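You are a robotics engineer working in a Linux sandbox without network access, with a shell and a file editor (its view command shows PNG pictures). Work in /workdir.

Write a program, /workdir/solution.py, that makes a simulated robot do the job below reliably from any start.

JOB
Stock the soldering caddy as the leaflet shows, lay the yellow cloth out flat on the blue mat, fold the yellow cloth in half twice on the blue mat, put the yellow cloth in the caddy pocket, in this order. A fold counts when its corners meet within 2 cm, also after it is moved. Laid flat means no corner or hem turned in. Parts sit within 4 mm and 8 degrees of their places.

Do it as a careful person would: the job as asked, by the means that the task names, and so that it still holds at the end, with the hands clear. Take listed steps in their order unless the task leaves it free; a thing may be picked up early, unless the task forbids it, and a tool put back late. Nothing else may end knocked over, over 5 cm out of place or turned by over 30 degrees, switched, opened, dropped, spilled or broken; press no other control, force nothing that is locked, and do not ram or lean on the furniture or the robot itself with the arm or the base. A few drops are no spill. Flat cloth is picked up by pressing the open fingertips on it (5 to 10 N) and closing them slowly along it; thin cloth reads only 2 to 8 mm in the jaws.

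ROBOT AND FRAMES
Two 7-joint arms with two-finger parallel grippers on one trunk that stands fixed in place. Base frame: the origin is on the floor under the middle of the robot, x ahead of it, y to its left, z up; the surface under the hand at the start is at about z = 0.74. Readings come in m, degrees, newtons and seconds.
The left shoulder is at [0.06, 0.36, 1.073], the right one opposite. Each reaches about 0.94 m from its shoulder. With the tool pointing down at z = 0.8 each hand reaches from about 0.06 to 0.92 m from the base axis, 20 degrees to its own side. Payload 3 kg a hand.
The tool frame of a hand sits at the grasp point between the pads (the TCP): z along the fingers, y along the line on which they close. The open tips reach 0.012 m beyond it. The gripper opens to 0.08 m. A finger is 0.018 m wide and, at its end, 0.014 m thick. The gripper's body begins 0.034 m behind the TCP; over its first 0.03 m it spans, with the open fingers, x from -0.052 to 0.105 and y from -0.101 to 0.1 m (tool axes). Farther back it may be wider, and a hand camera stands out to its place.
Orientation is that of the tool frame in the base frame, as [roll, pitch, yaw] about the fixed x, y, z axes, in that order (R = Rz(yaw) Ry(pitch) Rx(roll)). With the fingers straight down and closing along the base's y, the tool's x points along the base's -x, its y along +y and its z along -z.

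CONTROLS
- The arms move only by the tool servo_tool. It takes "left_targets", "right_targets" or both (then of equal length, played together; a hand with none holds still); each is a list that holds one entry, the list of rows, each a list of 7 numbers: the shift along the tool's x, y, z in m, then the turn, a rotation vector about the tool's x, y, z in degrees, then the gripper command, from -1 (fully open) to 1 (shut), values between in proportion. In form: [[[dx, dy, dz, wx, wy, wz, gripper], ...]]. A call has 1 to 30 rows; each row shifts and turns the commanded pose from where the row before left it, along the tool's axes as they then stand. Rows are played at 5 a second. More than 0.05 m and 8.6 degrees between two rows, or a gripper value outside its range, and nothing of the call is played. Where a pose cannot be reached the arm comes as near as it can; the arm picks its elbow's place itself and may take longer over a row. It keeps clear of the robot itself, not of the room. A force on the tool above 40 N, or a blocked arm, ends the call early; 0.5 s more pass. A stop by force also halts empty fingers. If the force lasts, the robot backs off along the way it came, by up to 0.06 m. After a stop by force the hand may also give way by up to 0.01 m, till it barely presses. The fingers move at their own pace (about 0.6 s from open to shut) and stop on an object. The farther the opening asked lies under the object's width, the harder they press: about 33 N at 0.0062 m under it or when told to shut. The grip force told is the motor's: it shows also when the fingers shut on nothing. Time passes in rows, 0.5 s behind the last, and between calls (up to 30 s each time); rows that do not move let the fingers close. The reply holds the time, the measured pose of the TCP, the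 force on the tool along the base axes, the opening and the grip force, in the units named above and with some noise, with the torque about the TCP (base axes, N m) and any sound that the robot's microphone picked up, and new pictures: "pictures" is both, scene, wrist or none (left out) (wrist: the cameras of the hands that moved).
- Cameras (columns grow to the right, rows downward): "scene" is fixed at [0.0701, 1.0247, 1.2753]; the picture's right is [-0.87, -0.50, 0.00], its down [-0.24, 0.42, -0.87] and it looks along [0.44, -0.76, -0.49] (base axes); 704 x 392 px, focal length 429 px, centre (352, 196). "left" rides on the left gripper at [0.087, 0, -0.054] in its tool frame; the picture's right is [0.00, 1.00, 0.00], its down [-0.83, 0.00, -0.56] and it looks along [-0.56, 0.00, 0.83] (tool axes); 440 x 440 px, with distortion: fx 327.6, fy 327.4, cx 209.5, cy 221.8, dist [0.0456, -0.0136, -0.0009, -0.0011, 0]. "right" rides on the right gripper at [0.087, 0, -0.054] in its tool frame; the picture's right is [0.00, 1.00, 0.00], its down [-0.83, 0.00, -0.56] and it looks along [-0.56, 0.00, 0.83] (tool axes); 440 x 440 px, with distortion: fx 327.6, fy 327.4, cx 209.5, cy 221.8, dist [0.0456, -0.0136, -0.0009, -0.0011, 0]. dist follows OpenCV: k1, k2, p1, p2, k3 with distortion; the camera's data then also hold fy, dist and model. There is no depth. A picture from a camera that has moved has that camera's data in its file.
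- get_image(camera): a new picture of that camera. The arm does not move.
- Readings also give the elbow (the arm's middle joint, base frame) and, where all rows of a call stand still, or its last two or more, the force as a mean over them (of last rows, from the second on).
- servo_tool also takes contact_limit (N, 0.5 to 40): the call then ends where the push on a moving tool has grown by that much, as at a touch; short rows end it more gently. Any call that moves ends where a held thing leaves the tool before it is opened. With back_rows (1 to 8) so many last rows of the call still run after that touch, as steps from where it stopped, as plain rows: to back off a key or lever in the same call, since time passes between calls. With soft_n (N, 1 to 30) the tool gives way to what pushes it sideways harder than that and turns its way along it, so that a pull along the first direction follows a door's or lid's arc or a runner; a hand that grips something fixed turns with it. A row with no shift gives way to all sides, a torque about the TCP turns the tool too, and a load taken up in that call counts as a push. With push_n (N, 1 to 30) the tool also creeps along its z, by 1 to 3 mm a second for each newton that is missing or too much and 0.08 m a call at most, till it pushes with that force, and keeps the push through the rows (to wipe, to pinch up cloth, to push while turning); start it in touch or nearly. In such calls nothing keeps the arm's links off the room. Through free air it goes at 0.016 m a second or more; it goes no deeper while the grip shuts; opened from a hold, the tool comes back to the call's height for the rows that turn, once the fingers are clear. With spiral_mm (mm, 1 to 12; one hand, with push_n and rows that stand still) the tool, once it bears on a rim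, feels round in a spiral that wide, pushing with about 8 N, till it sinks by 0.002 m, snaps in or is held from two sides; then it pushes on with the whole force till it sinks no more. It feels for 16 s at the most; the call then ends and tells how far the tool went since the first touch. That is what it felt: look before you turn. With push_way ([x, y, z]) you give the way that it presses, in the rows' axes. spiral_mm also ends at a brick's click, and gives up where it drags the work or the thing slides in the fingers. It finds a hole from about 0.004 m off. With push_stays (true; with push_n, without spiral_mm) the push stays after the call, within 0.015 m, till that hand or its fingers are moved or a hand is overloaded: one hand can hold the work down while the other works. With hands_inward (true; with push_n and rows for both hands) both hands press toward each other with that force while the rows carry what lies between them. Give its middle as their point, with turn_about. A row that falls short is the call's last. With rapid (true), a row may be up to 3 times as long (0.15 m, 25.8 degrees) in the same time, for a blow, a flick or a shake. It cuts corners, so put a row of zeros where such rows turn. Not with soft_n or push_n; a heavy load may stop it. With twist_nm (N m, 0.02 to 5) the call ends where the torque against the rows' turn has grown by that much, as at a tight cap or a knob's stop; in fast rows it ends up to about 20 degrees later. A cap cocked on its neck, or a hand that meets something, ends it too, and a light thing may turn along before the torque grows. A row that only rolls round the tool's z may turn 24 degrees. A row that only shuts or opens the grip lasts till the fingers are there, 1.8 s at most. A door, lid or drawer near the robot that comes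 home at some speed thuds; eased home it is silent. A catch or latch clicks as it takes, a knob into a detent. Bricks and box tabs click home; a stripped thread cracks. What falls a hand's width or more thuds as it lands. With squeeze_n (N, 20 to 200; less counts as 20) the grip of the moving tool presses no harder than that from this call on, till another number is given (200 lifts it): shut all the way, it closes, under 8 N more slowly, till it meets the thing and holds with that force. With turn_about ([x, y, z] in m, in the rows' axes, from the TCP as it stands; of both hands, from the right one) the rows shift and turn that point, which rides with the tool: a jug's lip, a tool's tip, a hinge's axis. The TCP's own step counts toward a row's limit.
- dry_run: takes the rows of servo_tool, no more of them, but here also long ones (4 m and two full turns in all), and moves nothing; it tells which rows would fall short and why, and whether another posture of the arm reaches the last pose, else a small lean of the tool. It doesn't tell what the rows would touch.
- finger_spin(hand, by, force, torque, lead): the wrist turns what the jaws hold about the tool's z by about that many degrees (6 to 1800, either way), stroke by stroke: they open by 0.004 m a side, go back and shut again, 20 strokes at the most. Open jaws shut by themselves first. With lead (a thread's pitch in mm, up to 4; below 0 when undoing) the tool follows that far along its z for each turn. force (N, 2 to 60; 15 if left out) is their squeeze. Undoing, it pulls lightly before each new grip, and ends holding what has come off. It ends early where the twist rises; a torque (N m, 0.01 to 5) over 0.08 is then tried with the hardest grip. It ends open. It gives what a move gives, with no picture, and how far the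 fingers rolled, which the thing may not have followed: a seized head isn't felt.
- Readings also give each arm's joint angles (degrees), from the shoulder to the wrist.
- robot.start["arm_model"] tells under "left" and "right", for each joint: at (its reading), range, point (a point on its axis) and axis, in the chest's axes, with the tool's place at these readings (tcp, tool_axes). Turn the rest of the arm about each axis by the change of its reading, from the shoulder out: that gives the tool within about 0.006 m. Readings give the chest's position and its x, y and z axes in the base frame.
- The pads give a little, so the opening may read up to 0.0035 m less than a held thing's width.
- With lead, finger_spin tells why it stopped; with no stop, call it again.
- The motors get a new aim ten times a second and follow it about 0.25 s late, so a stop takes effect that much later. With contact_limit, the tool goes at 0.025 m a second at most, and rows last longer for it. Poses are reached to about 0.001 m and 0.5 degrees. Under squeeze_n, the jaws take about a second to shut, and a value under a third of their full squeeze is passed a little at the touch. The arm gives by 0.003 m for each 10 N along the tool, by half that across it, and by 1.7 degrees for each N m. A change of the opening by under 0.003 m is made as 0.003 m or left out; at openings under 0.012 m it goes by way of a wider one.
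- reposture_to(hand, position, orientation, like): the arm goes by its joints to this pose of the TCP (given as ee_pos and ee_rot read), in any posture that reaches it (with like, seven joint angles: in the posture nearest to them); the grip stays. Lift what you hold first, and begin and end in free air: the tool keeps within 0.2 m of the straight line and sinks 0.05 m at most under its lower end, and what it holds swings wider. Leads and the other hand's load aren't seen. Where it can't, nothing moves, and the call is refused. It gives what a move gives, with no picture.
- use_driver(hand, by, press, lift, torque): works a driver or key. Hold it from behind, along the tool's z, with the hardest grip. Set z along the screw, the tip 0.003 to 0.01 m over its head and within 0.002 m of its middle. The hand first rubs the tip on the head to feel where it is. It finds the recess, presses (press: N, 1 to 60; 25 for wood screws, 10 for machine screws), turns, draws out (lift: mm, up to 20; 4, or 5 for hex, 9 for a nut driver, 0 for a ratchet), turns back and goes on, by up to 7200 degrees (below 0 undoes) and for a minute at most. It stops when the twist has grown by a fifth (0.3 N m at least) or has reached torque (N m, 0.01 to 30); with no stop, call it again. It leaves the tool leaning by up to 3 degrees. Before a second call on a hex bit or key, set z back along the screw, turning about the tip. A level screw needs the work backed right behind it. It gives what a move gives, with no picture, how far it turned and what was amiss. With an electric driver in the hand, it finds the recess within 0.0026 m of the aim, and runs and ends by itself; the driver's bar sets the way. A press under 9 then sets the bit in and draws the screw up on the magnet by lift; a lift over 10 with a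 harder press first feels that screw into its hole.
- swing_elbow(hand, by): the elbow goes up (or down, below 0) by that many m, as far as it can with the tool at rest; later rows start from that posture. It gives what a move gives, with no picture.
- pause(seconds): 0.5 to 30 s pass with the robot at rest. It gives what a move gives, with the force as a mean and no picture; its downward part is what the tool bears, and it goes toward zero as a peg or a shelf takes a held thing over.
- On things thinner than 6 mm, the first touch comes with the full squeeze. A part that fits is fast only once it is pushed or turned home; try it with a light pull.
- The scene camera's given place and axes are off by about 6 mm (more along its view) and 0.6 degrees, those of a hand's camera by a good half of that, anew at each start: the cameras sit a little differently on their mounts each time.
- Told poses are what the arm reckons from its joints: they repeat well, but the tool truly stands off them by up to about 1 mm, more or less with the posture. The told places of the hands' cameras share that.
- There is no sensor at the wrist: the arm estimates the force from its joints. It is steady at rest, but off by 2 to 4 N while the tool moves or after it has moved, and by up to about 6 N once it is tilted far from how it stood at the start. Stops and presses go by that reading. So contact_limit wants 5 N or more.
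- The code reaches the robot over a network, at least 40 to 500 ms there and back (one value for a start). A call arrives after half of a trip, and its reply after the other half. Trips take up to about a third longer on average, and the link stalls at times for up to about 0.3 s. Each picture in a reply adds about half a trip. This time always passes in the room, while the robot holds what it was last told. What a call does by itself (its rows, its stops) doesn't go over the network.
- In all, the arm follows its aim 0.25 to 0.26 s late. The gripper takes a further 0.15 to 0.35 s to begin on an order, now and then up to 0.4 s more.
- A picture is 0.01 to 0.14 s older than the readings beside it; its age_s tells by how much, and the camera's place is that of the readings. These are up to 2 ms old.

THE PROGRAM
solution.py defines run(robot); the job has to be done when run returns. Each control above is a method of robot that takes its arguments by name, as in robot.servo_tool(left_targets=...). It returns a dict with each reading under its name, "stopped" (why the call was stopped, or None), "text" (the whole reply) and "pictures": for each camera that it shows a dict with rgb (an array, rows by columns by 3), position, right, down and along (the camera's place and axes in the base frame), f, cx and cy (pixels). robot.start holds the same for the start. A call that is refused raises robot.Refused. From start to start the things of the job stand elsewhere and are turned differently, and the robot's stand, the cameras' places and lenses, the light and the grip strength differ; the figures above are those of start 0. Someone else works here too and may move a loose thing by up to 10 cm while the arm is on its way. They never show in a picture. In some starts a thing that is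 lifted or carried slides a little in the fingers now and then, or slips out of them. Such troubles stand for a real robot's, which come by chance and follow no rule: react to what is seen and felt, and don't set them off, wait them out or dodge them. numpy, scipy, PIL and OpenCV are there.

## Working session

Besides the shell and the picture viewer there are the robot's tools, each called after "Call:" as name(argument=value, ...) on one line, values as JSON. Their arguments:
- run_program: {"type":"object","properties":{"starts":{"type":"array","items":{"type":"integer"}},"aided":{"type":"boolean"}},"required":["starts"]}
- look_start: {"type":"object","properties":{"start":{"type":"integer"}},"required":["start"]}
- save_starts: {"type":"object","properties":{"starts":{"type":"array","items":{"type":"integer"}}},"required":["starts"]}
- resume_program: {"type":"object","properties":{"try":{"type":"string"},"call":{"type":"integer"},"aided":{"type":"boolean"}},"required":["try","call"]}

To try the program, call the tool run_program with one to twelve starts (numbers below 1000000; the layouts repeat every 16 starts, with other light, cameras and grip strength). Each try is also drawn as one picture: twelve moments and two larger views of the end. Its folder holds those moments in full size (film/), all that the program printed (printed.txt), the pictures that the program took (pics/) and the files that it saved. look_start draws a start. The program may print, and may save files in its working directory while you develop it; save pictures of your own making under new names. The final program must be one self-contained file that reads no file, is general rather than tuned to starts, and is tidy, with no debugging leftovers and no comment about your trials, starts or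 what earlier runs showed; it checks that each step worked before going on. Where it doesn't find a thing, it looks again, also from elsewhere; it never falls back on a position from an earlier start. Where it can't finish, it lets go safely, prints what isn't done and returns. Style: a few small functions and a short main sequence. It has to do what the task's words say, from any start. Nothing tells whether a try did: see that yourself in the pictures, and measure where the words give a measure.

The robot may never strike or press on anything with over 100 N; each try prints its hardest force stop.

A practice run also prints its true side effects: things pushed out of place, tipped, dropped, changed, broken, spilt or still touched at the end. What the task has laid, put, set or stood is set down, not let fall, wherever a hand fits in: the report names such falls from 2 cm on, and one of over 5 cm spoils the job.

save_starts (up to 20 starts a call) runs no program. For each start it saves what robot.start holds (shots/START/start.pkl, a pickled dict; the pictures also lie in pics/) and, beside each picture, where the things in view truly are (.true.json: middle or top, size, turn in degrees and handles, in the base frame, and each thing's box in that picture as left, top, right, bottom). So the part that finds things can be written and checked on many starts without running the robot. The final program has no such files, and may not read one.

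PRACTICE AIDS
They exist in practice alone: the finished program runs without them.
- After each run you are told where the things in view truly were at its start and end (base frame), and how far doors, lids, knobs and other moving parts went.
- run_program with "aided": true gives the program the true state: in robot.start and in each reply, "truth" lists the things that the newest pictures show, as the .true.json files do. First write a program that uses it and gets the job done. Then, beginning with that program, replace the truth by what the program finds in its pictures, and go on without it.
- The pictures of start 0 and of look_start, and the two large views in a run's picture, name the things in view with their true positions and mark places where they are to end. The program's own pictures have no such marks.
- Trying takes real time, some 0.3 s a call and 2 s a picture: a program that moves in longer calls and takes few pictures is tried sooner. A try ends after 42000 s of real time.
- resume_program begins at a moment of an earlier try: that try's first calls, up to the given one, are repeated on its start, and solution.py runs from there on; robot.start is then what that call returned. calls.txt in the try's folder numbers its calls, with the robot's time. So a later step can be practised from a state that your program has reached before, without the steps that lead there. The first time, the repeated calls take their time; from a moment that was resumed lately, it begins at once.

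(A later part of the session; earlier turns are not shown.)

```bash
cd /workdir && cat src/f_cloth.py
```

```text
# ---------------------------------------------------------------- the cloth: taking it and laying it

BITE, GAP, INSET = 0.045, 0.008, 0.042
THICK, LEAD = 0.002, 0.009


class Pinch:
    """A grip on the cloth's edge: one finger on the mat outside it, the other on the cloth."""

    wide, calm = BITE + GAP, -0.2

    def __init__(self, hand, point, normal, to_partner, layers=1):
        self.hand, self.point, self.normal, self.layers = hand, point, normal, layers
        inward = across(normal) * np.sign(across(normal) @ to_partner)
        self.yaw = heading(inward)
        self.upright = leaned(tool(self.yaw), inward, np.interp(norm(to_partner), [0.13, 0.22], [14 if hand == "left" else 22, 0]))
        self.R = leaned(self.upright, -normal, 0.4 + 1.6 * layers)
        self.start, self.end = point - normal * (BITE - GAP) / 2, point - normal * (BITE - 0.006)

    def pose(self, xy, height, turned=0.0):
        """The pose that has the shut fingertips at a height over the mat."""
        p, R = in_reach(self.hand, above(xy, height + 0.012), turn(UP, turned) @ self.upright)
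        return above(xy, height + tip_depth(R, 0.002)), R

    def pressing(self, height):
        return in_reach(self.hand, above(self.start, height + THICK * self.layers + tip_depth(self.R, self.wide)), self.R)

    def margin(self, terrain):
        """The least room that the reach, the mat's edge and the things on the bench leave to this grip."""
        p = above(self.start, 0.004 + tip_depth(self.R, self.wide))
        wrist = abs(nearest(self.yaw - easy_yaw(self.hand, p), 0))
        reach = min(reach_left(self.hand, above(xy, 0.014), self.R) for xy in (self.start, self.end))
        on_mat = (self.point + self.normal * (GAP + 0.014) - terrain.bench.corner)[0] + 0.008
        return min(reach + 0.01, on_mat, (150 - wrist) / 1000, self.stretch() - self.calm, terrain.room_for_hand((p, self.R), self.wide))

    def stretch(self):
        """How far the arm is out beyond the folded postures in which a pressing hand chatters."""
        return norm(self.end - 0.21 * self.R[:2, 2] - SHOULDER[self.hand][:2]) - 0.47


class Ridge(Pinch):
    """A grip with both fingers on the cloth, which rises between them along the line to the other hand."""

    calm = 0.02

    def __init__(self, hand, point, to_partner, layers, leans):
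        super().__init__(hand, point, across(unit(to_partner)), to_partner, layers)
        self.start = self.end = point
        for lean in leans:
            self.R = self.upright = leaned(tool(self.yaw), to_partner, lean)
            if self.stretch() > 0.06:
                break


def edge_grips(left, right, outward):
    """Both hands' grips on the edge between two corners."""
    along = unit(left - right)
    left, right = left - along * INSET, right + along * INSET
    return [Pinch("left", left, outward, right - left), Pinch("right", right, outward, left - right)]


def sheet_grips(middle, u, wide):
    """Both ends of the open cloth's middle line; the half ahead is left a little longer."""
    left, right = (middle - u * LEAD / 2 + across(u) * side * (wide / 2 - 0.018) for side in (1, -1))
    return [Ridge("left", left, right - left, 1, [0]), Ridge("right", right, left - right, 1, [0, 8, 15, 22])]


def strip_grips(hem, spine):
    """Both ends of the strip's middle line; the left fingers bear on the hem of the lower layer."""
    way = unit(spine - hem)
    left, right = hem + way * 0.008, spine - way * 0.01
    return [Ridge("left", left, right - left, 1, [18]), Ridge("right", right, left - right, 2, [22])]


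def elbow_room(grips):
    return min(arms_apart(*((above(xy, 0.014), g.R) for g, xy in zip(grips, places)))
               for places in ([g.start for g in grips], [g.end for g in grips]))


def come_over(rig, grips):
    """Brings the open hands just over their grips, the left one from its own side."""
    if all(g.hand == "left" for g in grips):
        rig.travel("right", *RIGHT_REST)
    for g in grips[::-1]:
        p, R = g.pressing(0.12)
        aside = [0, 0.12, 0.03] if g.hand == "left" and len(grips) > 1 else 0
        if not rig.go({g.hand: [in_reach(g.hand, p + aside, g.R) + (g.wide,)]}):
            return False
    return rig.go({g.hand: [g.pressing(height) for height in (0.08, 0.035, 0.02, 0.012, 0.008)] for g in grips})


def pinch_up(rig, grips):
    """Presses the open fingers on the cloth and shuts them slowly; lets go again unless all hands hold it."""
    hands, least = [g.hand for g in grips], 0.01 + THICK * grips[-1].layers
    if come_over(rig, grips):
        for attempt in range(3):
            wide = min(grips[0].wide, max(rig.width(hand) for hand in hands))
            openings = np.r_[[wide] * 6, np.arange(wide - 0.0045, least + 0.001, -0.0045), [least] * 2]
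            shifts = (wide - np.r_[wide, wide, openings[:-2]]) / 2
            stop = rig.play({g.hand: [(rig.pose(g.hand)[0] + np.r_[unit(g.end - g.start), 0] * s, rig.pose(g.hand)[1], opening)
                                      for s, opening in zip(shifts, openings)] for g in grips}, push_n=7, squeeze_n=200)
            if not stop or max(rig.width(hand) for hand in hands) < 0.02:
                break
        rig.play({hand: [(*raised(rig.pose(hand), 0.001), 0)] * 4 for hand in hands}, pictures=PICS)
        say(rig, "pinched %s %d stretch %s" % (type(grips[0]).__name__, grips[-1].layers, np.round([g.stretch() for g in grips], 2)), hands)  #DEV
        if all(rig.width(hand) > 0.0009 for hand in hands):
            return True
    log("  PINCH FAILED")  #DEV
    rig.play({hand: [(*raised(rig.pose(hand), up), 0.03) for up in (0.003, 0.004, 0.005, 0.02, 0.05)] for hand in hands})
    return False


class Carry:
    """The hands that hold the cloth; they move as one, given by their middle and the heading along the held edge."""

    def __init__(self, rig, grips):
        self.rig, self.grips, self.hands = rig, grips, [g.hand for g in grips]
        places = [rig.pose(g.hand)[0][:2] if rig else g.end for g in grips]
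        self.start, self.half = np.mean(places, 0), norm(places[0] - places[-1]) / 2
        self.line = nearest(heading(places[0] - places[-1] if self.half else across(grips[0].normal)), 80)

    def poses(self, middle, height, line):
        return [g.pose(middle + toward(line) * self.half * side, height, line - self.line) for g, side in zip(self.grips, (1, -1))]

    def move(self, stages, speed, **options):
        return self.rig.move(dict(zip(self.hands, zip(*(self.poses(*stage) for stage in stages)))), speed, **options)

    def lift(self, over, to, height, line):
        """Peels the cloth off the mat and takes it, hanging, to a place."""
        over = (self.start + over) / 2
        stages = [(self.start, 0.04, self.line), (over, height * 0.7, self.line)]
        stages += [(over + (to - over) * s, height + 0.02, self.line + (line - self.line) * s) for s in (0.2, 0.4, 0.6, 0.8, 1)]
        self.move(stages + [(to, height, line)] * 3, 0.18, pictures=PICS)

    def tighten(self, middle, height, line):
        """Parts the hands till the cloth between them is taut."""
        track, before = [], self.half
        for self.half in np.arange(before, min(before + 0.07, 0.175) + 0.003, 0.0025):
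            track.append([pose + (0,) for pose in self.poses(middle, height, line)])
        self.rig.play(dict(zip(HANDS, zip(*track))), contact_limit=6)
        self.half = norm(self.rig.pose("left")[0] - self.rig.pose("right")[0]) / 2 - 0.003
        say(self.rig, "tightened %.3f to %.3f" % (2 * before, 2 * self.half))  #DEV

    def lay(self, hem, way, length, laid, line, floor=0.0, drag=0.05):
        """Lays so much of the hanging length along a way, the trailing hem ending at a place."""
        top = floor + length
        stages = [(hem - way * drag, top + 0.012), (hem - way * (drag - 0.04), top - 0.008), (hem + way * (laid + 0.025), top - laid - 0.01)]
        self.move([stage + (line,) for stage in stages], 0.12, pictures=PICS)

    def is_flipped(self, way, line):
        """Whether cloth that is laid along a way comes to lie the other side up."""
        return toward(heading(self.grips[0].normal) + line - self.line) @ way < 0

    def let_go(self, way, flipped, wide=BITE + GAP):
        """Opens the fingers so that the cloth between them unrolls along the way; a hem that is turned over is wiped open."""
        if flipped:
            steps = [(0, 0, 0.03), (0, 0, 0.03)] + [(s, 0, 0.03) for s in np.arange(0.014, wide + 0.022, 0.012)]
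        else:
            opening = np.linspace(0.02, wide, 5)
            steps = [(s / 2, 0, w) for s, w in zip(np.r_[0, 0, opening], np.r_[opening, wide, wide])]
        steps += [(steps[-1][0], up, steps[-1][2]) for up in (0.02, 0.05)]
        tracks = {hand: [] for hand in self.hands}
        for hand, (s, up, opening) in itertools.product(self.hands, steps):
            p, R = self.rig.pose(hand)
            q, S = in_reach(hand, p + np.r_[way * s, up], R)
            tracks[hand].append((q + UP * (tip_depth(S, opening) - tip_depth(R, 0.002)), S, opening))
        self.rig.play(tracks, pictures=PICS)


# ---------------------------------------------------------------- the cloth: where to lay it

def room_on_mat(terrain, corners):
    x, y = (corners - terrain.bench.corner).T
    return min(x.min() - 0.005, y.min() + 0.405, terrain.room(np.c_[corners, [MAT + 0.003] * 4]).min() - 0.012)


def carry_margins(terrain, grips, line, stages):
    """The room for both hands at these stages (middle, height, how far they may lean to reach) of laying the cloth."""
    carry = Carry(None, grips)
    for middle, height, lean in stages:
        for g, side in zip(grips, (1, -1)):
            yield lean + reach_left(g.hand, above(middle + toward(line) * carry.half * side, height), turn(UP, line - carry.line) @ g.upright)
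        poses = carry.poses(middle, height, line)
        yield 2 * (arms_apart(*poses) - 0.04)
        yield from (terrain.room_for_hand(pose, 0.03) + 0.01 for pose in poses)


def grip_margins(terrain, grips):
    yield from (g.stretch() - g.calm for g in grips)
    yield 2 * (elbow_room(grips) - 0.04)
    yield from (g.margin(terrain) for g in grips)


def flat_margins(terrain, middle, u):
    """The room for laying the open cloth, for taking its far edge and for taking its middle line."""
    corners = corners_of(middle, u, SIDE, SIDE)
    yield room_on_mat(terrain, corners)
    yield from grip_margins(terrain, sheet_grips(middle, u, SIDE))
    grips = edge_grips(corners[1], corners[2], u)
    yield from grip_margins(terrain, grips)
    yield from carry_margins(terrain, grips, heading(u) + 90, [(middle - u * 0.11, 0.01, 0.06), (middle + u * 0.17, 0.27, 0.12)])


def strip_margins(terrain, middle, u):
    """The room for the first fold, which leaves a strip along u with its spine on the right, and for the second."""
    hem, spine = (middle + across(u) * side * SIDE / 4 for side in (1, -1))
    yield room_on_mat(terrain, corners_of(middle, u, SIDE, SIDE / 2))
    grips = strip_grips(hem, spine)
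    yield from grip_margins(terrain, grips)
    yield from carry_margins(terrain, grips, heading(u) + 90, [(middle - u * 0.05, 0.15, 0.06), (middle + u * 0.14, 0.012, 0.03)])
    yield from carry_margins(terrain, sheet_grips(middle, u, SIDE), heading(u), [(hem, 0.13, 0.05), (spine, 0.01, 0.04)])
    yield stack_grip(middle + u * SIDE / 2, u).margin(terrain)


def stack_grip(spine, u):
    return Pinch("right", spine, u, across(u), 4)


def best_place(terrain, headings, margins):
    """The middle and the direction that leave the most room."""
    best, most = None, -1.0
    for step in (0.02, 0.005):
        centre, angles = (best[0], heading(best[1]) + np.array([-3, 0, 3])) if best else (terrain.bench.corner + [0.21, -0.18], headings)
        for x, y, angle in itertools.product(*[range(-2, 3) if best else sorted(range(-4, 5), key=abs)] * 2, angles):
            place, least = (centre + step * np.array([x, y]), toward(angle)), 1.0
            for margin in margins(terrain, *place):
                least = min(least, margin)
                if least <= most:
                    break
            else:
                best, most = place, least
    log("  place", best[0] - terrain.bench.corner, heading(best[1]), np.round(list(margins(terrain, *best)), 3))  #DEV
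    return best


# ---------------------------------------------------------------- the cloth: laying it flat

def sweep(rig, terrain, shape, tried):
    """Lifts the cloth with one hand, beside a tip so that no corner is creased, and draws it out till a corner trails."""
    grips, corner, steps = [], terrain.bench.corner, int(INSET / STEP)
    for i, s, hand, side in itertools.product(shape.tips or [0], (1, -1), HANDS, (1, -1)):
        j = i + s * steps
        grip = Pinch(hand, shape[j], shape.line(j - 10, j + 10)[1], across(shape.line(j - 10, j + 10)[1]) * side)
        worth = shape.corner(i)[1] + 8 * norm(shape[j] - shape.middle) - sum(norm(shape[j] - p) < 0.06 for p in tried)
        worth += 0.2 * (hand == "right") - abs(nearest(grip.yaw - easy_yaw(hand, above(shape[j], 0)), 0)) / 1000
        worth -= 20 * shape.waviness(j - 12, j + 12)
        grips.append((worth + 30 * min(grip.margin(terrain), 0) - 2 * (grip.margin(terrain) < 0) + 4 * min(grip.stretch(), 0), grip))
    grip = max(grips, key=lambda pair: pair[0])[1]
    hand, row = grip.hand, min(0.29, 0.58 - corner[0])
    end, way = (corner + [row, -0.37], toward(-87)) if hand == "right" else (corner + [row - 0.14, -0.07], toward(125))
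    log("  sweep", hand, grip.point)  #DEV
    if not pinch_up(rig, [grip]):
        return tried + [grip.point]
    R = tool(nearest(grip.yaw + heading(way) - heading(grip.normal), easy_yaw(hand, above(end, 0)), 180))
    back = max(s for s in np.arange(0.1, 0.34, 0.02) if s < 0.11 or reach_left(hand, above(end - way * s, 0.36)) > -0.1)
    rig.go({hand: [(above(grip.end, 0.06), None), in_reach(hand, above(shape.middle, 0.3), grip.R), in_reach(hand, above(end - way * back, 0.38), R)]})
    rig.move({hand: [in_reach(hand, above(end - way * back * s, z), R) for s, z in ((0.85, 0.31), (0.55, 0.19), (0.1, 0.045), (0, 0.03))]})
    Carry(rig, [grip]).let_go(way, R[:2, 1] @ way * (grip.upright[:2, 1] @ grip.normal) < 0, 0.03)
    return [end + way * BITE / 2]


def spread_choices(shape):
    """Pairs of places on the outline to lift the cloth by, each with its worth; the first is beside a corner."""
    looks, steps = {i: shape.corner(i)[1] for i in shape.tips}, int(INSET / STEP)
    for i, s in itertools.product(shape.tips, (-1, 1)):
        first = shape.line(i + s * (steps - 9), i + s * (steps + 9))
        for k in range(80, 200):
            j = i + k * s
            length, other = norm(shape[j] - shape[i]), looks.get(j % len(shape.ring))
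            if other is not None and -0.06 < length - SIDE < 0.02:
                worth = looks[i] + other + (0.2 + looks[i] * other) * np.exp(-((length - SIDE + 0.005) / 0.02) ** 2)
                yield worth - 8 * shape.waviness(i, j), first, shape.line(j - s * (steps + 9), j - s * (steps - 9))
            elif k % 4 == 0 and 0.17 < length < 0.28 and shape.waviness(j - 18, j + 18) < 0.011:
                worth = 1.5 * looks[i] - 2 * abs(length - 0.23) - 10 * shape.waviness(j - 18, j + 18)
                yield worth - 5 * shape.waviness(i, j), first, shape.line(j - 9, j + 9)


def plan_spread(terrain, shape, tried):
    """The best two grips that the hands can take, and the hand that has the corner."""
    plans = []
    for (worth, *places), hands in itertools.product(spread_choices(shape), (HANDS, HANDS[::-1])):
        apart = places[0][0] - places[1][0]
        grips = sorted((Pinch(h, *place, apart * s) for h, place, s in zip(hands, places, (-1, 1))), key=lambda g: g.hand)
        line = nearest(heading(grips[0].end - grips[1].end), 80)
        if -5 < line < 175:
            worth -= abs(line - 90) / 400 + sum(0.25 * (norm(g.point - p) < 0.05) for g in grips for p in tried)
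            plans.append((worth + 2 * sum(min(g.stretch(), 0) for g in grips), grips, hands[0]))
    for worth, grips, lead in sorted(plans, key=lambda plan: -plan[0]):
        if worth > -0.3 and min(g.margin(terrain) for g in grips) > 0 and elbow_room(grips) > 0.055:
            log("  plan", worth, lead, np.array([g.point for g in grips]), elbow_room(grips))  #DEV
            return grips, lead


def spread(rig, shape, place, tried, grips, lead):
    """Lifts the cloth with both hands till it hangs free, and lays it down, from far to near as a rule."""
    if not pinch_up(rig, grips):
        return tried + [g.point for g in grips] * 2
    carry, (middle, u) = Carry(rig, grips), place
    line, length = heading(u) + 90, SIDE - BITE
    way = u if SAME and shape.area > 0.75 * SIDE ** 2 and carry.is_flipped(-u, line) else -u
    carry.lift(shape.middle, middle - way * 0.1, length + 0.04, line)
    if carry.half < SIDE / 2 - INSET - 0.005:
        carry.tighten(middle - way * 0.1, length + 0.04, line)
    rest = max(SIDE / 2 - INSET - carry.half - 0.005, 0)
    end = middle + way * (length - SIDE / 2) + toward(line) * (rest if lead == "left" else -rest)
    length += min(rest, 0.025)
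    carry.lay(end - way * length, way, length, length - 0.045, line)
    carry.move([(end, 0.005, line)], 0.1)
    log("  laid flipped", carry.is_flipped(way, line), "way", way)  #DEV
    carry.let_go(way, carry.is_flipped(way, line))
    return [rig.pose(hand)[0][:2] for hand in HANDS]


def lay_flat(rig, terrain):
    """Works the cloth open step by step; gives the grips on its middle line once it lies flat."""
    tried, place, allowed = [], best_place(terrain, range(0, 31, 5), flat_margins), 0.012
    for attempt in range(TRIES):
        shape = look_at_cloth(rig, terrain.bench)
        if shape.flaw() < allowed + 0.006:
            shape = look_at_cloth(rig, terrain.bench, shape.middle)
            middle, u, size = shape.frame(place[1])
            grips = sheet_grips(middle, u, size[1])
            log("  ridge margins", middle - terrain.bench.corner, heading(u), np.round(list(grip_margins(terrain, grips)), 3))  #DEV
            if shape.flaw() < allowed and min(grip_margins(terrain, grips)) > -0.005:
                return grips
            allowed += 0.004
        plan = shape.area > 0.3 * SIDE ** 2 and plan_spread(terrain, shape, tried)
        tried = spread(rig, shape, place, tried, *plan) if plan else sweep(rig, terrain, shape, tried)
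    raise Unfinished("the cloth could not be laid flat")


# ---------------------------------------------------------------- the cloth: folding it

def drape(rig, grips, hem, way):
    """Lifts the cloth by a ridge till its halves hang together, and lays them down along a way."""
    carry, length, line = Carry(rig, grips), (SIDE - grips[0].wide) / 2, nearest(heading(way) + 90, 80, 180)
    carry.lift(carry.start, hem - way * 0.06, length + 0.01, line)
    gaps("hanging")  #DEV
    carry.lay(hem - way * 0.01, way, length, length - 0.04, line, 0, 0.04)
    carry.move([(hem + way * (length + 0.002), 0.004 * grips[-1].layers + 0.004, line)], 0.08, pictures=PICS)
    gaps("down")  #DEV
    carry.let_go(way, False, 0.045)


def nudge(rig, terrain, place, shift, layers):
    """Presses the left fingertips on the top layer and slides it."""
    poses = [in_reach("left", above(place, 0.02), tool(yaw)) for yaw in easy_yaw("left", above(place, 0)) + np.array([0, -45, 45, -90, 90])]
    R = max(poses, key=lambda pose: min(terrain.room_for_hand(pose, 0), 0.02 + abs(shift).max()))[1]
    p, count = above(place, THICK * layers + tip_depth(R, 0)), int(norm(shift) / 0.004) + 1
    rig.travel("right", *RIGHT_REST)
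    if rig.go({"left": [(p + UP * up, R, 0) for up in (0.14, 0.04, 0.015, 0.008, 0.004)]}):
        p = rig.pose("left")[0]
        rig.play({"left": [(p + np.r_[shift, 0] * s, R, 0) for s in np.clip(np.arange(-4, count + 3) / count, 0, 1)]}, push_n=5)
        say(rig, "nudged %s by %s" % (place.round(3), shift.round(3)), ["left"])  #DEV
    rig.move({"left": [raised(rig.pose("left"), up) for up in (0.004, 0.012, 0.06)]})


def into_pocket(rig, terrain, shape, grip):
    """Lifts the folded cloth by its spine and lays it into the pocket from near to far."""
    carry, way = Carry(rig, [grip]), toward(0)
    length, floor = SIDE / 2 - BITE, HOLE_FLOOR - MAT
    hem = terrain.bench.pocket - way * (SIDE / 4 + 0.005) - [0, 0.008]
    carry.lift(shape.middle, hem - way * 0.01, length + 0.06, 90)
    gaps("carried")  #DEV
    carry.lay(hem + way * 0.015, way, length, length - 0.05, 90, floor, 0.025)
    carry.move([(hem + way * length, floor + 0.012, 90)], 0.08, pictures=PICS)
    log("  pocket room", terrain.room_for_hand(rig.pose(grip.hand), 0.03))  #DEV
    carry.let_go(way, False, 0.04)
```

```bash
cd /workdir && cat src/a_core.py src/b_view.py src/e_shape.py
```

```text
import itertools

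import cv2
import numpy as np
from scipy import ndimage
from scipy.optimize import least_squares
from scipy.spatial import ConvexHull
from scipy.spatial.transform import Rotation

HANDS = ("left", "right")
SHOULDER = {"left": np.array([0.06, 0.36, 1.073]), "right": np.array([0.06, -0.36, 1.073])}
LENS = np.array([0.087, 0.0, -0.054])
UP = np.array([0.0, 0.0, 1.0])
DOWN = np.diag([-1.0, 1.0, -1.0])
MAT = 0.74


class Unfinished(Exception):
    """The job can't be taken any further."""


# ---------------------------------------------------------------- geometry

def unit(v):
    return np.asarray(v, float) / max(np.linalg.norm(v), 1e-12)


def norm(v):
    return np.linalg.norm(v, axis=-1)


def turn(axis, degrees):
    return Rotation.from_rotvec(unit(axis) * degrees, degrees=True).as_matrix()


def swing(a, b):
    """The least turn that takes one unit vector to another."""
    return turn(np.cross(a, b), np.degrees(np.arctan2(norm(np.cross(a, b)), a @ b)))


def heading(v):
    return np.degrees(np.arctan2(v[1], v[0]))


def toward(degrees):
    return np.array([np.cos(np.radians(degrees)), np.sin(np.radians(degrees))])


def across(v):
    """The level vector a quarter turn to the left of v."""
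    return np.array([-v[1], v[0]])


def nearest(angle, to, period=360):
    return to + (angle - to + period / 2) % period - period / 2


def above(xy, height):
    return np.array([xy[0], xy[1], MAT + height])


def compose(a, b):
    """A pose given in the axes of another; a pose is a place and axes."""
    return a[0] + a[1] @ b[0], a[1] @ b[1]


def inverse(pose):
    return -pose[0] @ pose[1], pose[1].T


def shifted(pose, x):
    return pose[0] + x[:3], Rotation.from_rotvec(x[3:]).as_matrix() @ pose[1]


def placed(points, pose):
    return pose[0] + points @ pose[1].T


def raised(pose, by):
    return pose[0] + UP * by, pose[1]


def angle_between(R, S):
    return np.degrees(Rotation.from_matrix(S.T @ R).magnitude())


def tool(yaw=0.0, pitch=0.0):
    """Fingers down and turned by yaw; a pitch above 0 swings the tips to the camera's side."""
    return turn(UP, yaw) @ turn([0, 1, 0], pitch) @ DOWN


def leaned(R, way, degrees):
    """R with the fingertips swung toward a level direction."""
    return turn([way[1], -way[0], 0], degrees) @ R


def easy_yaw(hand, p):
    """The yaw at which the last wrist joint is in the middle of its range."""
    return heading(p[:2] - SHOULDER[hand][:2]) + (-45 if hand == "left" else 45)


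def reach_left(hand, p, R=DOWN):
    """How far inside the arm's reach a pose lies (below 0: outside)."""
    wrist = p - 0.21 * R[:, 2] - SHOULDER[hand]
    return min(0.718 - np.hypot(norm(wrist[:2]) - 0.088, wrist[2]), norm(wrist[:2]) - 0.315)


def in_reach(hand, p, R):
    """The pose, leaned as little as the arm needs to get there."""
    out = unit(p[:2] - SHOULDER[hand][:2])
    tries = (leaned(R, out, lean) for lean in sorted(range(-40, 42, 2), key=abs))
    return p, next((S for S in tries if reach_left(hand, p, S) > 0.004), R)


def tip_depth(R, opening):
    """How far the fingertips reach below the TCP."""
    return abs(R[2]) @ [0.009, opening / 2 + 0.014, 0.012]


def box(low, high):
    return np.array(list(itertools.product(*zip(low, high))), float)


def circle(radius, z):
    return np.c_[toward(np.arange(0, 360, 10)).T * radius, np.full(36, z)]


def fingers(opening):
    """The corners of both fingers in the tool's axes."""
    side = [(0, 0.012), (0.014, 0.012), (0.027, -0.016), (0.027, -0.034), (0, -0.034)]
    return np.array([[(x, s * (opening / 2 + y), z) for y, z in side for x in (-0.01, 0.01)] for s in (1, -1)])


PALM = [box((-0.023, -0.102, -0.045), (0.023, 0.102, -0.034)), box((-0.03, -0.102, -0.11), (0.03, 0.102, -0.045)),
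        box((-0.052, -0.017, -0.088), (0, 0.017, -0.046)), box((0, -0.016, -0.085), (0.116, 0.016, -0.048)),
        np.r_[circle(0.05, -0.27)[::3], circle(0.05, -0.1)[::3]]]


def forearm(hand, p, R):
    """Where the elbow and the wrist are when the elbow is up."""
    shoulder, z = SHOULDER[hand], R[:, 2]
    top = p - 0.21 * z
    wrist = top - 0.088 * unit(top - shoulder - (top - shoulder) @ z * z)
    way, far = unit(wrist - shoulder), norm(wrist - shoulder)
    part = (far ** 2 + 0.327 ** 2 - 0.393 ** 2) / (2 * far)
    return shoulder + part * way + np.sqrt(max(0.327 ** 2 - part ** 2, 0)) * unit(UP - way[2] * way), wrist


def wrist_bend(hand, p, R):
    """The angle between forearm and tool; the wrist flails where it is small."""
    elbow, wrist = forearm(hand, p, R)
    return np.degrees(np.arccos(unit(wrist - elbow) @ R[:, 2]))


def arm_balls(hand, p, R):
    """Balls (middles, radii) that cover the forearm and the hand."""
    body = np.array([[0, 0, -0.21], [0, 0, -0.15], [0, 0.07, -0.07], [0, -0.07, -0.07], [-0.02, 0, -0.07], [0.095, 0, -0.067]])
    return np.r_[np.linspace(*forearm(hand, p, R), 7), placed(body, (p, R))], np.array([0.06] * 8 + [0.05, 0.032, 0.032, 0.032, 0.022])


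def arms_apart(left, right):
    """The clearance between the arms at two poses."""
    (a, r), (b, s) = arm_balls("left", *left), arm_balls("right", *right)
    return (norm(a[:, None] - b) - r[:, None] - s).min()


# ---------------------------------------------------------------- moving

def split(hand, p, R):
    """A pose as place, lean and yaw, in which straight paths stay clear of the wrist's limits."""
    axis = np.cross(-UP, R[:, 2])
    lean = unit(axis) * np.degrees(np.arctan2(norm(axis), -R[2, 2]))
    flat = Rotation.from_rotvec(-lean, degrees=True).as_matrix() @ R @ DOWN
    return np.r_[p, lean[:2], nearest(heading(flat[:, 0]), easy_yaw(hand, p))]


def join(a):
    return a[:3], Rotation.from_rotvec([a[3], a[4], 0], degrees=True).as_matrix() @ tool(a[5])


class Rig:
    """The robot, moved by poses in the base frame."""

    def __init__(self, robot):
        self.robot, self.now = robot, robot.start
        self.opening = {hand: min(self.width(hand), 0.08) for hand in HANDS}
        self.mount = {hand: np.zeros(6) for hand in HANDS}

    def pose(self, hand):
        angles = self.now[hand + "_ee_rot"]
        return np.array(self.now[hand + "_ee_pos"]), Rotation.from_euler("xyz", angles, degrees=True).as_matrix()

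    def width(self, hand):
        return self.now[hand + "_grip_width"]

    def view(self, hand):
        reply = self.robot.get_image(camera=hand)
        note_truth(reply)  #DEV
        p, R = self.pose(hand)
        return View(reply["pictures"][hand], self.mount[hand], p + fingers(self.width(hand)) @ R.T)

    def rows(self, hand, track):
        (p, R), rows = self.pose(hand), []
        for q, S, opening in track:
            spin = Rotation.from_matrix(R.T @ S).as_rotvec(degrees=True)
            rows.append([float(v) for v in (*R.T @ (q - p), *spin, np.clip(1 - opening / 0.04, -1, 1))])
            p, R = q, S
        return [rows]

    def play(self, tracks, **options):
        """Plays one (place, axes, opening) per row and hand; tells why it was stopped, if it was."""
        for call in range(8):
            if not all(self.is_at(h, *track[0][:2], 0.0499, 8.5) for h, track in tracks.items()):
                bridge = self.tracks({h: track[:1] for h, track in tracks.items()}, 0.2)
                tracks = {h: [*bridge[h], *track[1:]] for h, track in tracks.items()}
                log("  LAG", self.now["t"], len(bridge[next(iter(bridge))]))  #DEV
            self.now = self.robot.servo_tool(**{h + "_targets": self.rows(h, track[:30]) for h, track in tracks.items()}, **options)
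            self.opening.update({h: track[:30][-1][2] for h, track in tracks.items()})
            tracks = {h: track[30:] for h, track in tracks.items()}
            note_truth(self.now)  #DEV
            if self.now["stopped"]: log("  STOP", self.now["t"], self.now["stopped"][:150])  #DEV
            if self.now["stopped"] or not any(tracks.values()):
                break
        return self.now["stopped"]

    def tracks(self, ways, speed):
        """Rows through each hand's goals (place, axes or None[, opening]), the hands keeping step."""
        at = {h: np.r_[split(h, *self.pose(h)), self.opening[h]] for h in ways}
        tracks = {h: [] for h in ways}
        for goals in zip(*ways.values()):
            to = {h: np.r_[np.r_[g[0], at[h][3:6]] if g[1] is None else split(h, *g[:2]), g[2] if g[2:] else at[h][6]]
                  for h, g in zip(ways, goals)}
            steps = max(max(norm((to[h] - at[h])[:3]) * 5 / speed, norm((to[h] - at[h])[3:6]) / 7, 1) for h in ways)
            for s, h in itertools.product(np.linspace(0, 1, int(np.ceil(steps)) + 1)[1:], ways):
                a = at[h] + s * (to[h] - at[h])
                tracks[h].append((*join(a), a[6]))
            at = to
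        return tracks

    def move(self, ways, speed=0.2, **options):
        return self.play(self.tracks(ways, speed), **options)

    def is_at(self, hand, p, R, gap=0.003, degrees=1.5):
        q, S = self.pose(hand)
        return norm(q - p) < gap and angle_between(R, S) < degrees

    def go(self, ways, speed=0.24):
        """Moves through free air and makes up for what fell short; tells whether the hands got there."""
        ends = {h: [track[-1]] for h, track in self.tracks(ways, speed).items()}
        for attempt in range(3):
            if self.move(ends if attempt else ways, speed):
                return False
            if all(self.is_at(h, *ends[h][0][:2]) for h in ends):
                return True
            log("  SHORT", self.now["t"], {h: np.round(split(h, *self.pose(h)) - split(h, *ends[h][0][:2]), 3).tolist() for h in ends})  #DEV
        return False

    def can_reach(self, ways):
        """Whether the arms get through the goals, each other and their own limits counted."""
        tracks = {h: track[(len(track) - 1) % 4::4] for h, track in self.tracks(ways, 0.24).items()}
        try:
            text = self.robot.dry_run(**{h + "_targets": self.rows(h, track[-30:]) for h, track in tracks.items()})["text"]
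        except self.robot.Refused as why:
            log("  REFUSED", why)  #DEV
            return False
        if "every row is in reach" not in text: log("  dry", text[:400].replace("\n", " "))  #DEV
        return "every row is in reach" in text

    def unwind(self, hand, goal=None):
        """Brings an elbow that has swung aside back up, or a stuck arm to its goal; the hand must be in free air."""
        angles, (p, R) = self.now[hand + "_joint angles"], goal or self.pose(hand)
        if abs(angles[2]) < 25 and (abs(angles[4]) < 25 or R[2, 2] > -0.95) and self.is_at(hand, p, R, 0.02, 8):
            return
        side, out = 1 if hand == "right" else -1, heading(p[:2] - SHOULDER[hand][:2])
        like = [side * out, 0, 0, 120, 0, 60, side * (out - split(hand, p, R)[5])]
        try:
            self.now = self.robot.reposture_to(hand=hand, position=p.tolist(), like=[float(a) for a in like],
                                               orientation=Rotation.from_matrix(R).as_euler("xyz", degrees=True).tolist())
            log("  unwind", hand, angles, self.now[hand + "_joint angles"])  #DEV
        except self.robot.Refused as why:
            log("  unwind refused", why)  #DEV
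            pass

    def travel(self, hand, p, R):
        """Takes the empty hand to a pose high over the bench, keeping it off its shoulder."""
        here, out = self.pose(hand)[0], self.pose(hand)[0] - SHOULDER[hand]
        clear = here + np.r_[unit(out[:2]) * max(0.42 - norm(out[:2]), 0), max(MAT + 0.16 - here[2], 0)]
        self.go({hand: [(clear, None)] * bool(norm(clear - here) > 0.01) + [(p, R, 0.08)]})
        self.unwind(hand, (p, R))

    def lift(self, hands, height):
        """Takes the hands straight up to at least this height over the mat."""
        self.move({h: [(np.maximum(self.pose(h)[0], [-9, -9, MAT + height]), None)] for h in hands})


# ---------------------------------------------------------------- seeing

class View:
    """A hand camera's picture; mount corrects the camera's told place (shift and turn, in its own axes)."""

    def __init__(self, shot, mount, fingers=()):
        self.shot, self.fingers = shot, fingers
        self.rgb = cv2.GaussianBlur(shot["rgb"].astype(np.float32), (0, 0), 0.6)
        self.K = np.array([[shot["f"], 0, shot["cx"]], [0, shot.get("fy", shot["f"]), shot["cy"]], [0, 0, 1]])
        self.dist = np.array(shot.get("dist", np.zeros(5)), float)
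        self.aim(mount)

    def aim(self, mount):
        told = np.c_[self.shot["right"], self.shot["down"], self.shot["along"]]
        self.R = (Rotation.from_matrix(told) * Rotation.from_rotvec(mount[3:])).as_matrix()
        self.at = self.shot["position"] + told @ mount[:3]

    def pixels(self, points):
        c = (points - self.at) @ self.R
        x, y = (np.clip(c[..., i] / np.maximum(c[..., 2], 1e-6), -1.5, 1.5) for i in (0, 1))
        k1, k2, p1, p2, _ = self.dist
        r2 = x * x + y * y
        gain = 1 + r2 * (k1 + k2 * r2)
        u = x * gain + 2 * p1 * x * y + p2 * (r2 + 2 * x * x)
        v = y * gain + p1 * (r2 + 2 * y * y) + 2 * p2 * x * y
        return np.stack([u * self.K[0, 0] + self.K[0, 2], v * self.K[1, 1] + self.K[1, 2]], -1)

    def on_level(self, pixels, z):
        flat = cv2.undistortPoints(np.array(pixels, float).reshape(-1, 1, 2), self.K, self.dist)[:, 0]
        rays = np.c_[flat, np.ones(len(flat))] @ self.R.T
        return self.at + rays * ((z - self.at[2]) / rays[:, 2:])

    def scale(self, point):
        """Pixels a metre at a point."""
        return self.K[0, 0] / max((point - self.at) @ self.R[:, 2], 0.05)

    def covered_by(self, solids, wider=0):
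        """The pixels behind convex solids, each given by its corners."""
        mask = np.zeros(self.rgb.shape[:2], np.uint8)
        for corners in solids:
            cv2.fillConvexPoly(mask, cv2.convexHull(np.int32(self.pixels(corners) * 16)), 1, shift=4)
        return cv2.dilate(mask, np.ones((2 * wider + 1,) * 2)) > 0


def camera_at(place, yaw=0.0, pitch=34.0):
    """The tool pose that puts the hand's camera at a place; at the usual pitch it looks straight down."""
    R = tool(yaw, pitch)
    return place - R @ LENS, R


def sample(image, pixels, outside=0.0):
    """An image's values at an array of pixels."""
    image, places = np.float32(image), np.float32(pixels).reshape(-1, pixels.shape[-2], 2)
    values = cv2.remap(image, places, None, cv2.INTER_LINEAR, borderValue=(outside,) * 3)
    return values.reshape(pixels.shape[:-1] + image.shape[2:])


def blurred(mask, sigma):
    return cv2.GaussianBlur(np.float32(mask), (0, 0), sigma)


def yellow(view):
    r, g, b = view.rgb.transpose(2, 0, 1)
    return (np.minimum(r, g) - b > 0.35 * r + 4) & (g > 0.62 * r) & (r > 0.9 * g)


def blue(view):
    r, g, b = view.rgb.transpose(2, 0, 1)
    return (b > 1.15 * r + 3) & (g > r)


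def outline(view, solids):
    """Points round the silhouette of convex solids, with their outward normals in the picture."""
    points, normals = [], []
    for corners in solids:
        pixels = view.pixels(corners)
        hull = cv2.convexHull(np.float32(pixels), returnPoints=False)[:, 0]
        hull = np.r_[hull, hull[0]]
        sides = np.diff(pixels[hull], axis=0)
        along = np.r_[0, np.cumsum(norm(sides))]
        steps = np.linspace(0, along[-1], int(min(along[-1] / 3, 90)) + 3)[1:-1]
        points.append(np.stack([np.interp(steps, along, c) for c in corners[hull].T], 1))
        sides = sides[np.searchsorted(along, steps) - 1]
        normals.append(sides[:, ::-1] * [1, -1] / norm(sides)[:, None])
    points, normals = np.vstack(points), np.vstack(normals)
    outer = sample(view.covered_by(solids), view.pixels(points) + 2 * normals) < 0.5
    return points[outer], normals[outer]


def edges(view, inside, solids, reach):
    """Where the picture has the solids' outline: its points, their true pixels, the normals and weights."""
    points, normals = outline(view, solids)
    if len(points):
        seen = ~np.isnan(sample(inside, view.pixels(points), np.nan))
        points, normals = points[seen], normals[seen]
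    if not len(points):
        return points, normals, normals, np.zeros(0)
    steps, start = np.arange(-reach - 2, reach + 2.1, 0.5), view.pixels(points)
    lines = start[:, None] + normals[:, None] * steps[:, None]
    rgb, inside, steps = sample(view.rgb, lines), sample(inside, lines, np.nan), steps[4:-4]
    gate = np.nan_to_num(np.clip(inside[:, :-8] - inside[:, 8:], 0, 1))
    sharp = norm(rgb[:, 5:-3] - rgb[:, 3:-5]) * gate
    best = steps[np.argmax(sharp * np.exp(-(steps / reach) ** 2 / 2), 1)]
    peak = (sharp * (abs(steps - best[:, None]) < 1.6)) ** 3 + 1e-9
    shifts = peak @ steps / peak.sum(1)
    return points, start + normals * shifts[:, None], normals, np.clip(peak.max(1) ** (1 / 3) / 15 - 0.15, 0, 1)


def misfit(view, points, pixels, normals, weights):
    return ((view.pixels(points) - pixels) * normals).sum(1) * weights


def best_fit(misfits, x, reach):
    """The numbers (in units of how far they may be off) that leave the least misfit, stray edges aside."""
    soft = max(reach / 5, 0.4)
    return least_squares(lambda x: np.r_[np.arcsinh(np.concatenate(misfits(x)) / soft) * soft, x], x, max_nfev=8, diff_step=None).x
# ---------------------------------------------------------------- the cloth: its shape

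SIDE = 0.295
STEP = 0.002


class Shape:
    """The cloth's outline on the mat, counterclockwise in even steps, with its tips."""

    def __init__(self, points):
        ring = np.r_[points, points[:1]]
        along = np.r_[0, np.cumsum(norm(np.diff(ring, axis=0)))]
        ring = np.stack([np.interp(np.arange(0, along[-1], STEP), along, c) for c in ring.T], 1)
        area = cv2.contourArea(ring.astype(np.float32), oriented=True)
        self.ring = ndimage.gaussian_filter1d(ring if area > 0 else ring[::-1], 0.7, axis=0, mode="wrap")
        self.area, self.middle = abs(area), ring.mean(0)
        back, ahead = (np.roll(self.ring, k, 0) - self.ring for k in (12, -12))
        angle = (heading(back.T) - heading(ahead.T)) % 360
        self.tips = list(np.nonzero((angle == ndimage.minimum_filter1d(angle, 21, mode="wrap")) & (angle < 140))[0])

    def __getitem__(self, index):
        return self.ring[index % len(self.ring)]

    def between(self, i, j):
        return self[np.arange(i, j + np.sign(j - i), np.sign(j - i))]

    def line(self, i, j):
        """A point of the outline between two indices, and the outward normal there."""
        points = self.between(min(i, j), max(i, j))
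        half = len(points) // 2
        return points.mean(0), -across(unit(points[-half:].mean(0) - points[:half].mean(0)))

    def waviness(self, i, j):
        points = self.between(i, j)
        return abs((points - points[0]) @ across(unit(points[-1] - points[0]))).max()

    def corner(self, i):
        """Where the hems at a tip would meet, and how much (0 to 1) the tip looks like a flat corner."""
        (a, m), (b, n) = self.line(i - 28, i - 7), self.line(i + 7, i + 28)
        if abs(m @ n) > 0.8:
            return self[i], 0.0
        meet = np.linalg.solve([m, n], [a @ m, b @ n])
        missing = norm(self.between(i - 8, i + 8) - meet).min()
        wavy = sum(self.waviness(i + 2 * s, i + 55 * s) for s in (-1, 1))
        return meet, np.exp(-(m @ n / 0.33) ** 2 - (missing / 0.012) ** 2 - (wavy / 0.028) ** 2)

    def frame(self, u):
        """The rectangle that the hems lie on: its middle, its direction nearest to u, and its size along and across that."""
        def misfit(x):
            return (abs((self.ring - x[:2]) @ np.c_[toward(x[2]), across(toward(x[2]))]) - x[3:] / 2).max(1)

        angle = nearest(cv2.minAreaRect(np.float32(self.ring * 1000))[2], heading(u), 90)
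        x = np.r_[self.middle, angle, np.ptp(self.ring @ np.c_[toward(angle), across(toward(angle))], axis=0) - 0.005]
        for scale in (0.004, 0.0015):
            x = least_squares(misfit, x, loss="cauchy", f_scale=scale, x_scale=[1, 1, 400, 1, 1]).x
        return x[:2], toward(x[2]), x[3:]

    def flaw(self):
        """How much (m) a hem or a corner lacks at worst, if the cloth is to lie flat."""
        middle, u, size = self.frame(toward(0))
        missing = [norm(self.ring - corner).min() for corner in corners_of(middle, u, *size)]
        dent = (size / 2 - abs((self.ring - middle) @ np.c_[u, across(u)])).min(1).max()
        log("  flat?", round(self.area / SIDE ** 2, 3), size, np.round(missing, 3), dent)  #DEV
        return max(*missing, *abs(size - SIDE), 0.75 * dent, (1 - self.area / SIDE ** 2) * 0.22)

    def edge(self, start, way):
        """Where the outline lies from a place in the cloth, going one way."""
        ahead = (abs((self.ring - start) @ across(way)) < 0.035) & ((self.ring - start) @ way > 0)
        return start + way * np.percentile((self.ring[ahead] - start) @ way, 40)


def corners_of(middle, u, deep, wide):
    """Near left, far left, far right and near right."""
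    return np.array([middle + u * deep / 2 * a + across(u) * wide / 2 * b for a, b in ((-1, 1), (1, 1), (1, -1), (-1, -1))])


def cloth_in(view, height=0.002):
    outlines, _ = cv2.findContours(yellow(view).astype(np.uint8), cv2.RETR_EXTERNAL, cv2.CHAIN_APPROX_NONE)
    points = view.on_level(max(outlines, key=cv2.contourArea)[:, 0], MAT + height)[:, :2]
    return Shape(points)


def look_at_cloth(rig, bench, middle=None, height=0.002):
    """The cloth's shape, seen over the whole free strip or from right above a place."""
    rig.lift(HANDS, 0.1)
    rig.travel("left", above(bench.corner + [0.18, 0.42], 0.28), tool(-60))
    wide = camera_at(above(bench.corner + [0.075, -0.2], 0.47), 0, 10)
    rig.travel("right", *(wide if middle is None else camera_at(above(middle, 0.37), 20, 28)))
    view = bench.note(rig.view("right"))
    cl("state" if middle is None else "close")  #DEV
    return cloth_in(view, height)
```

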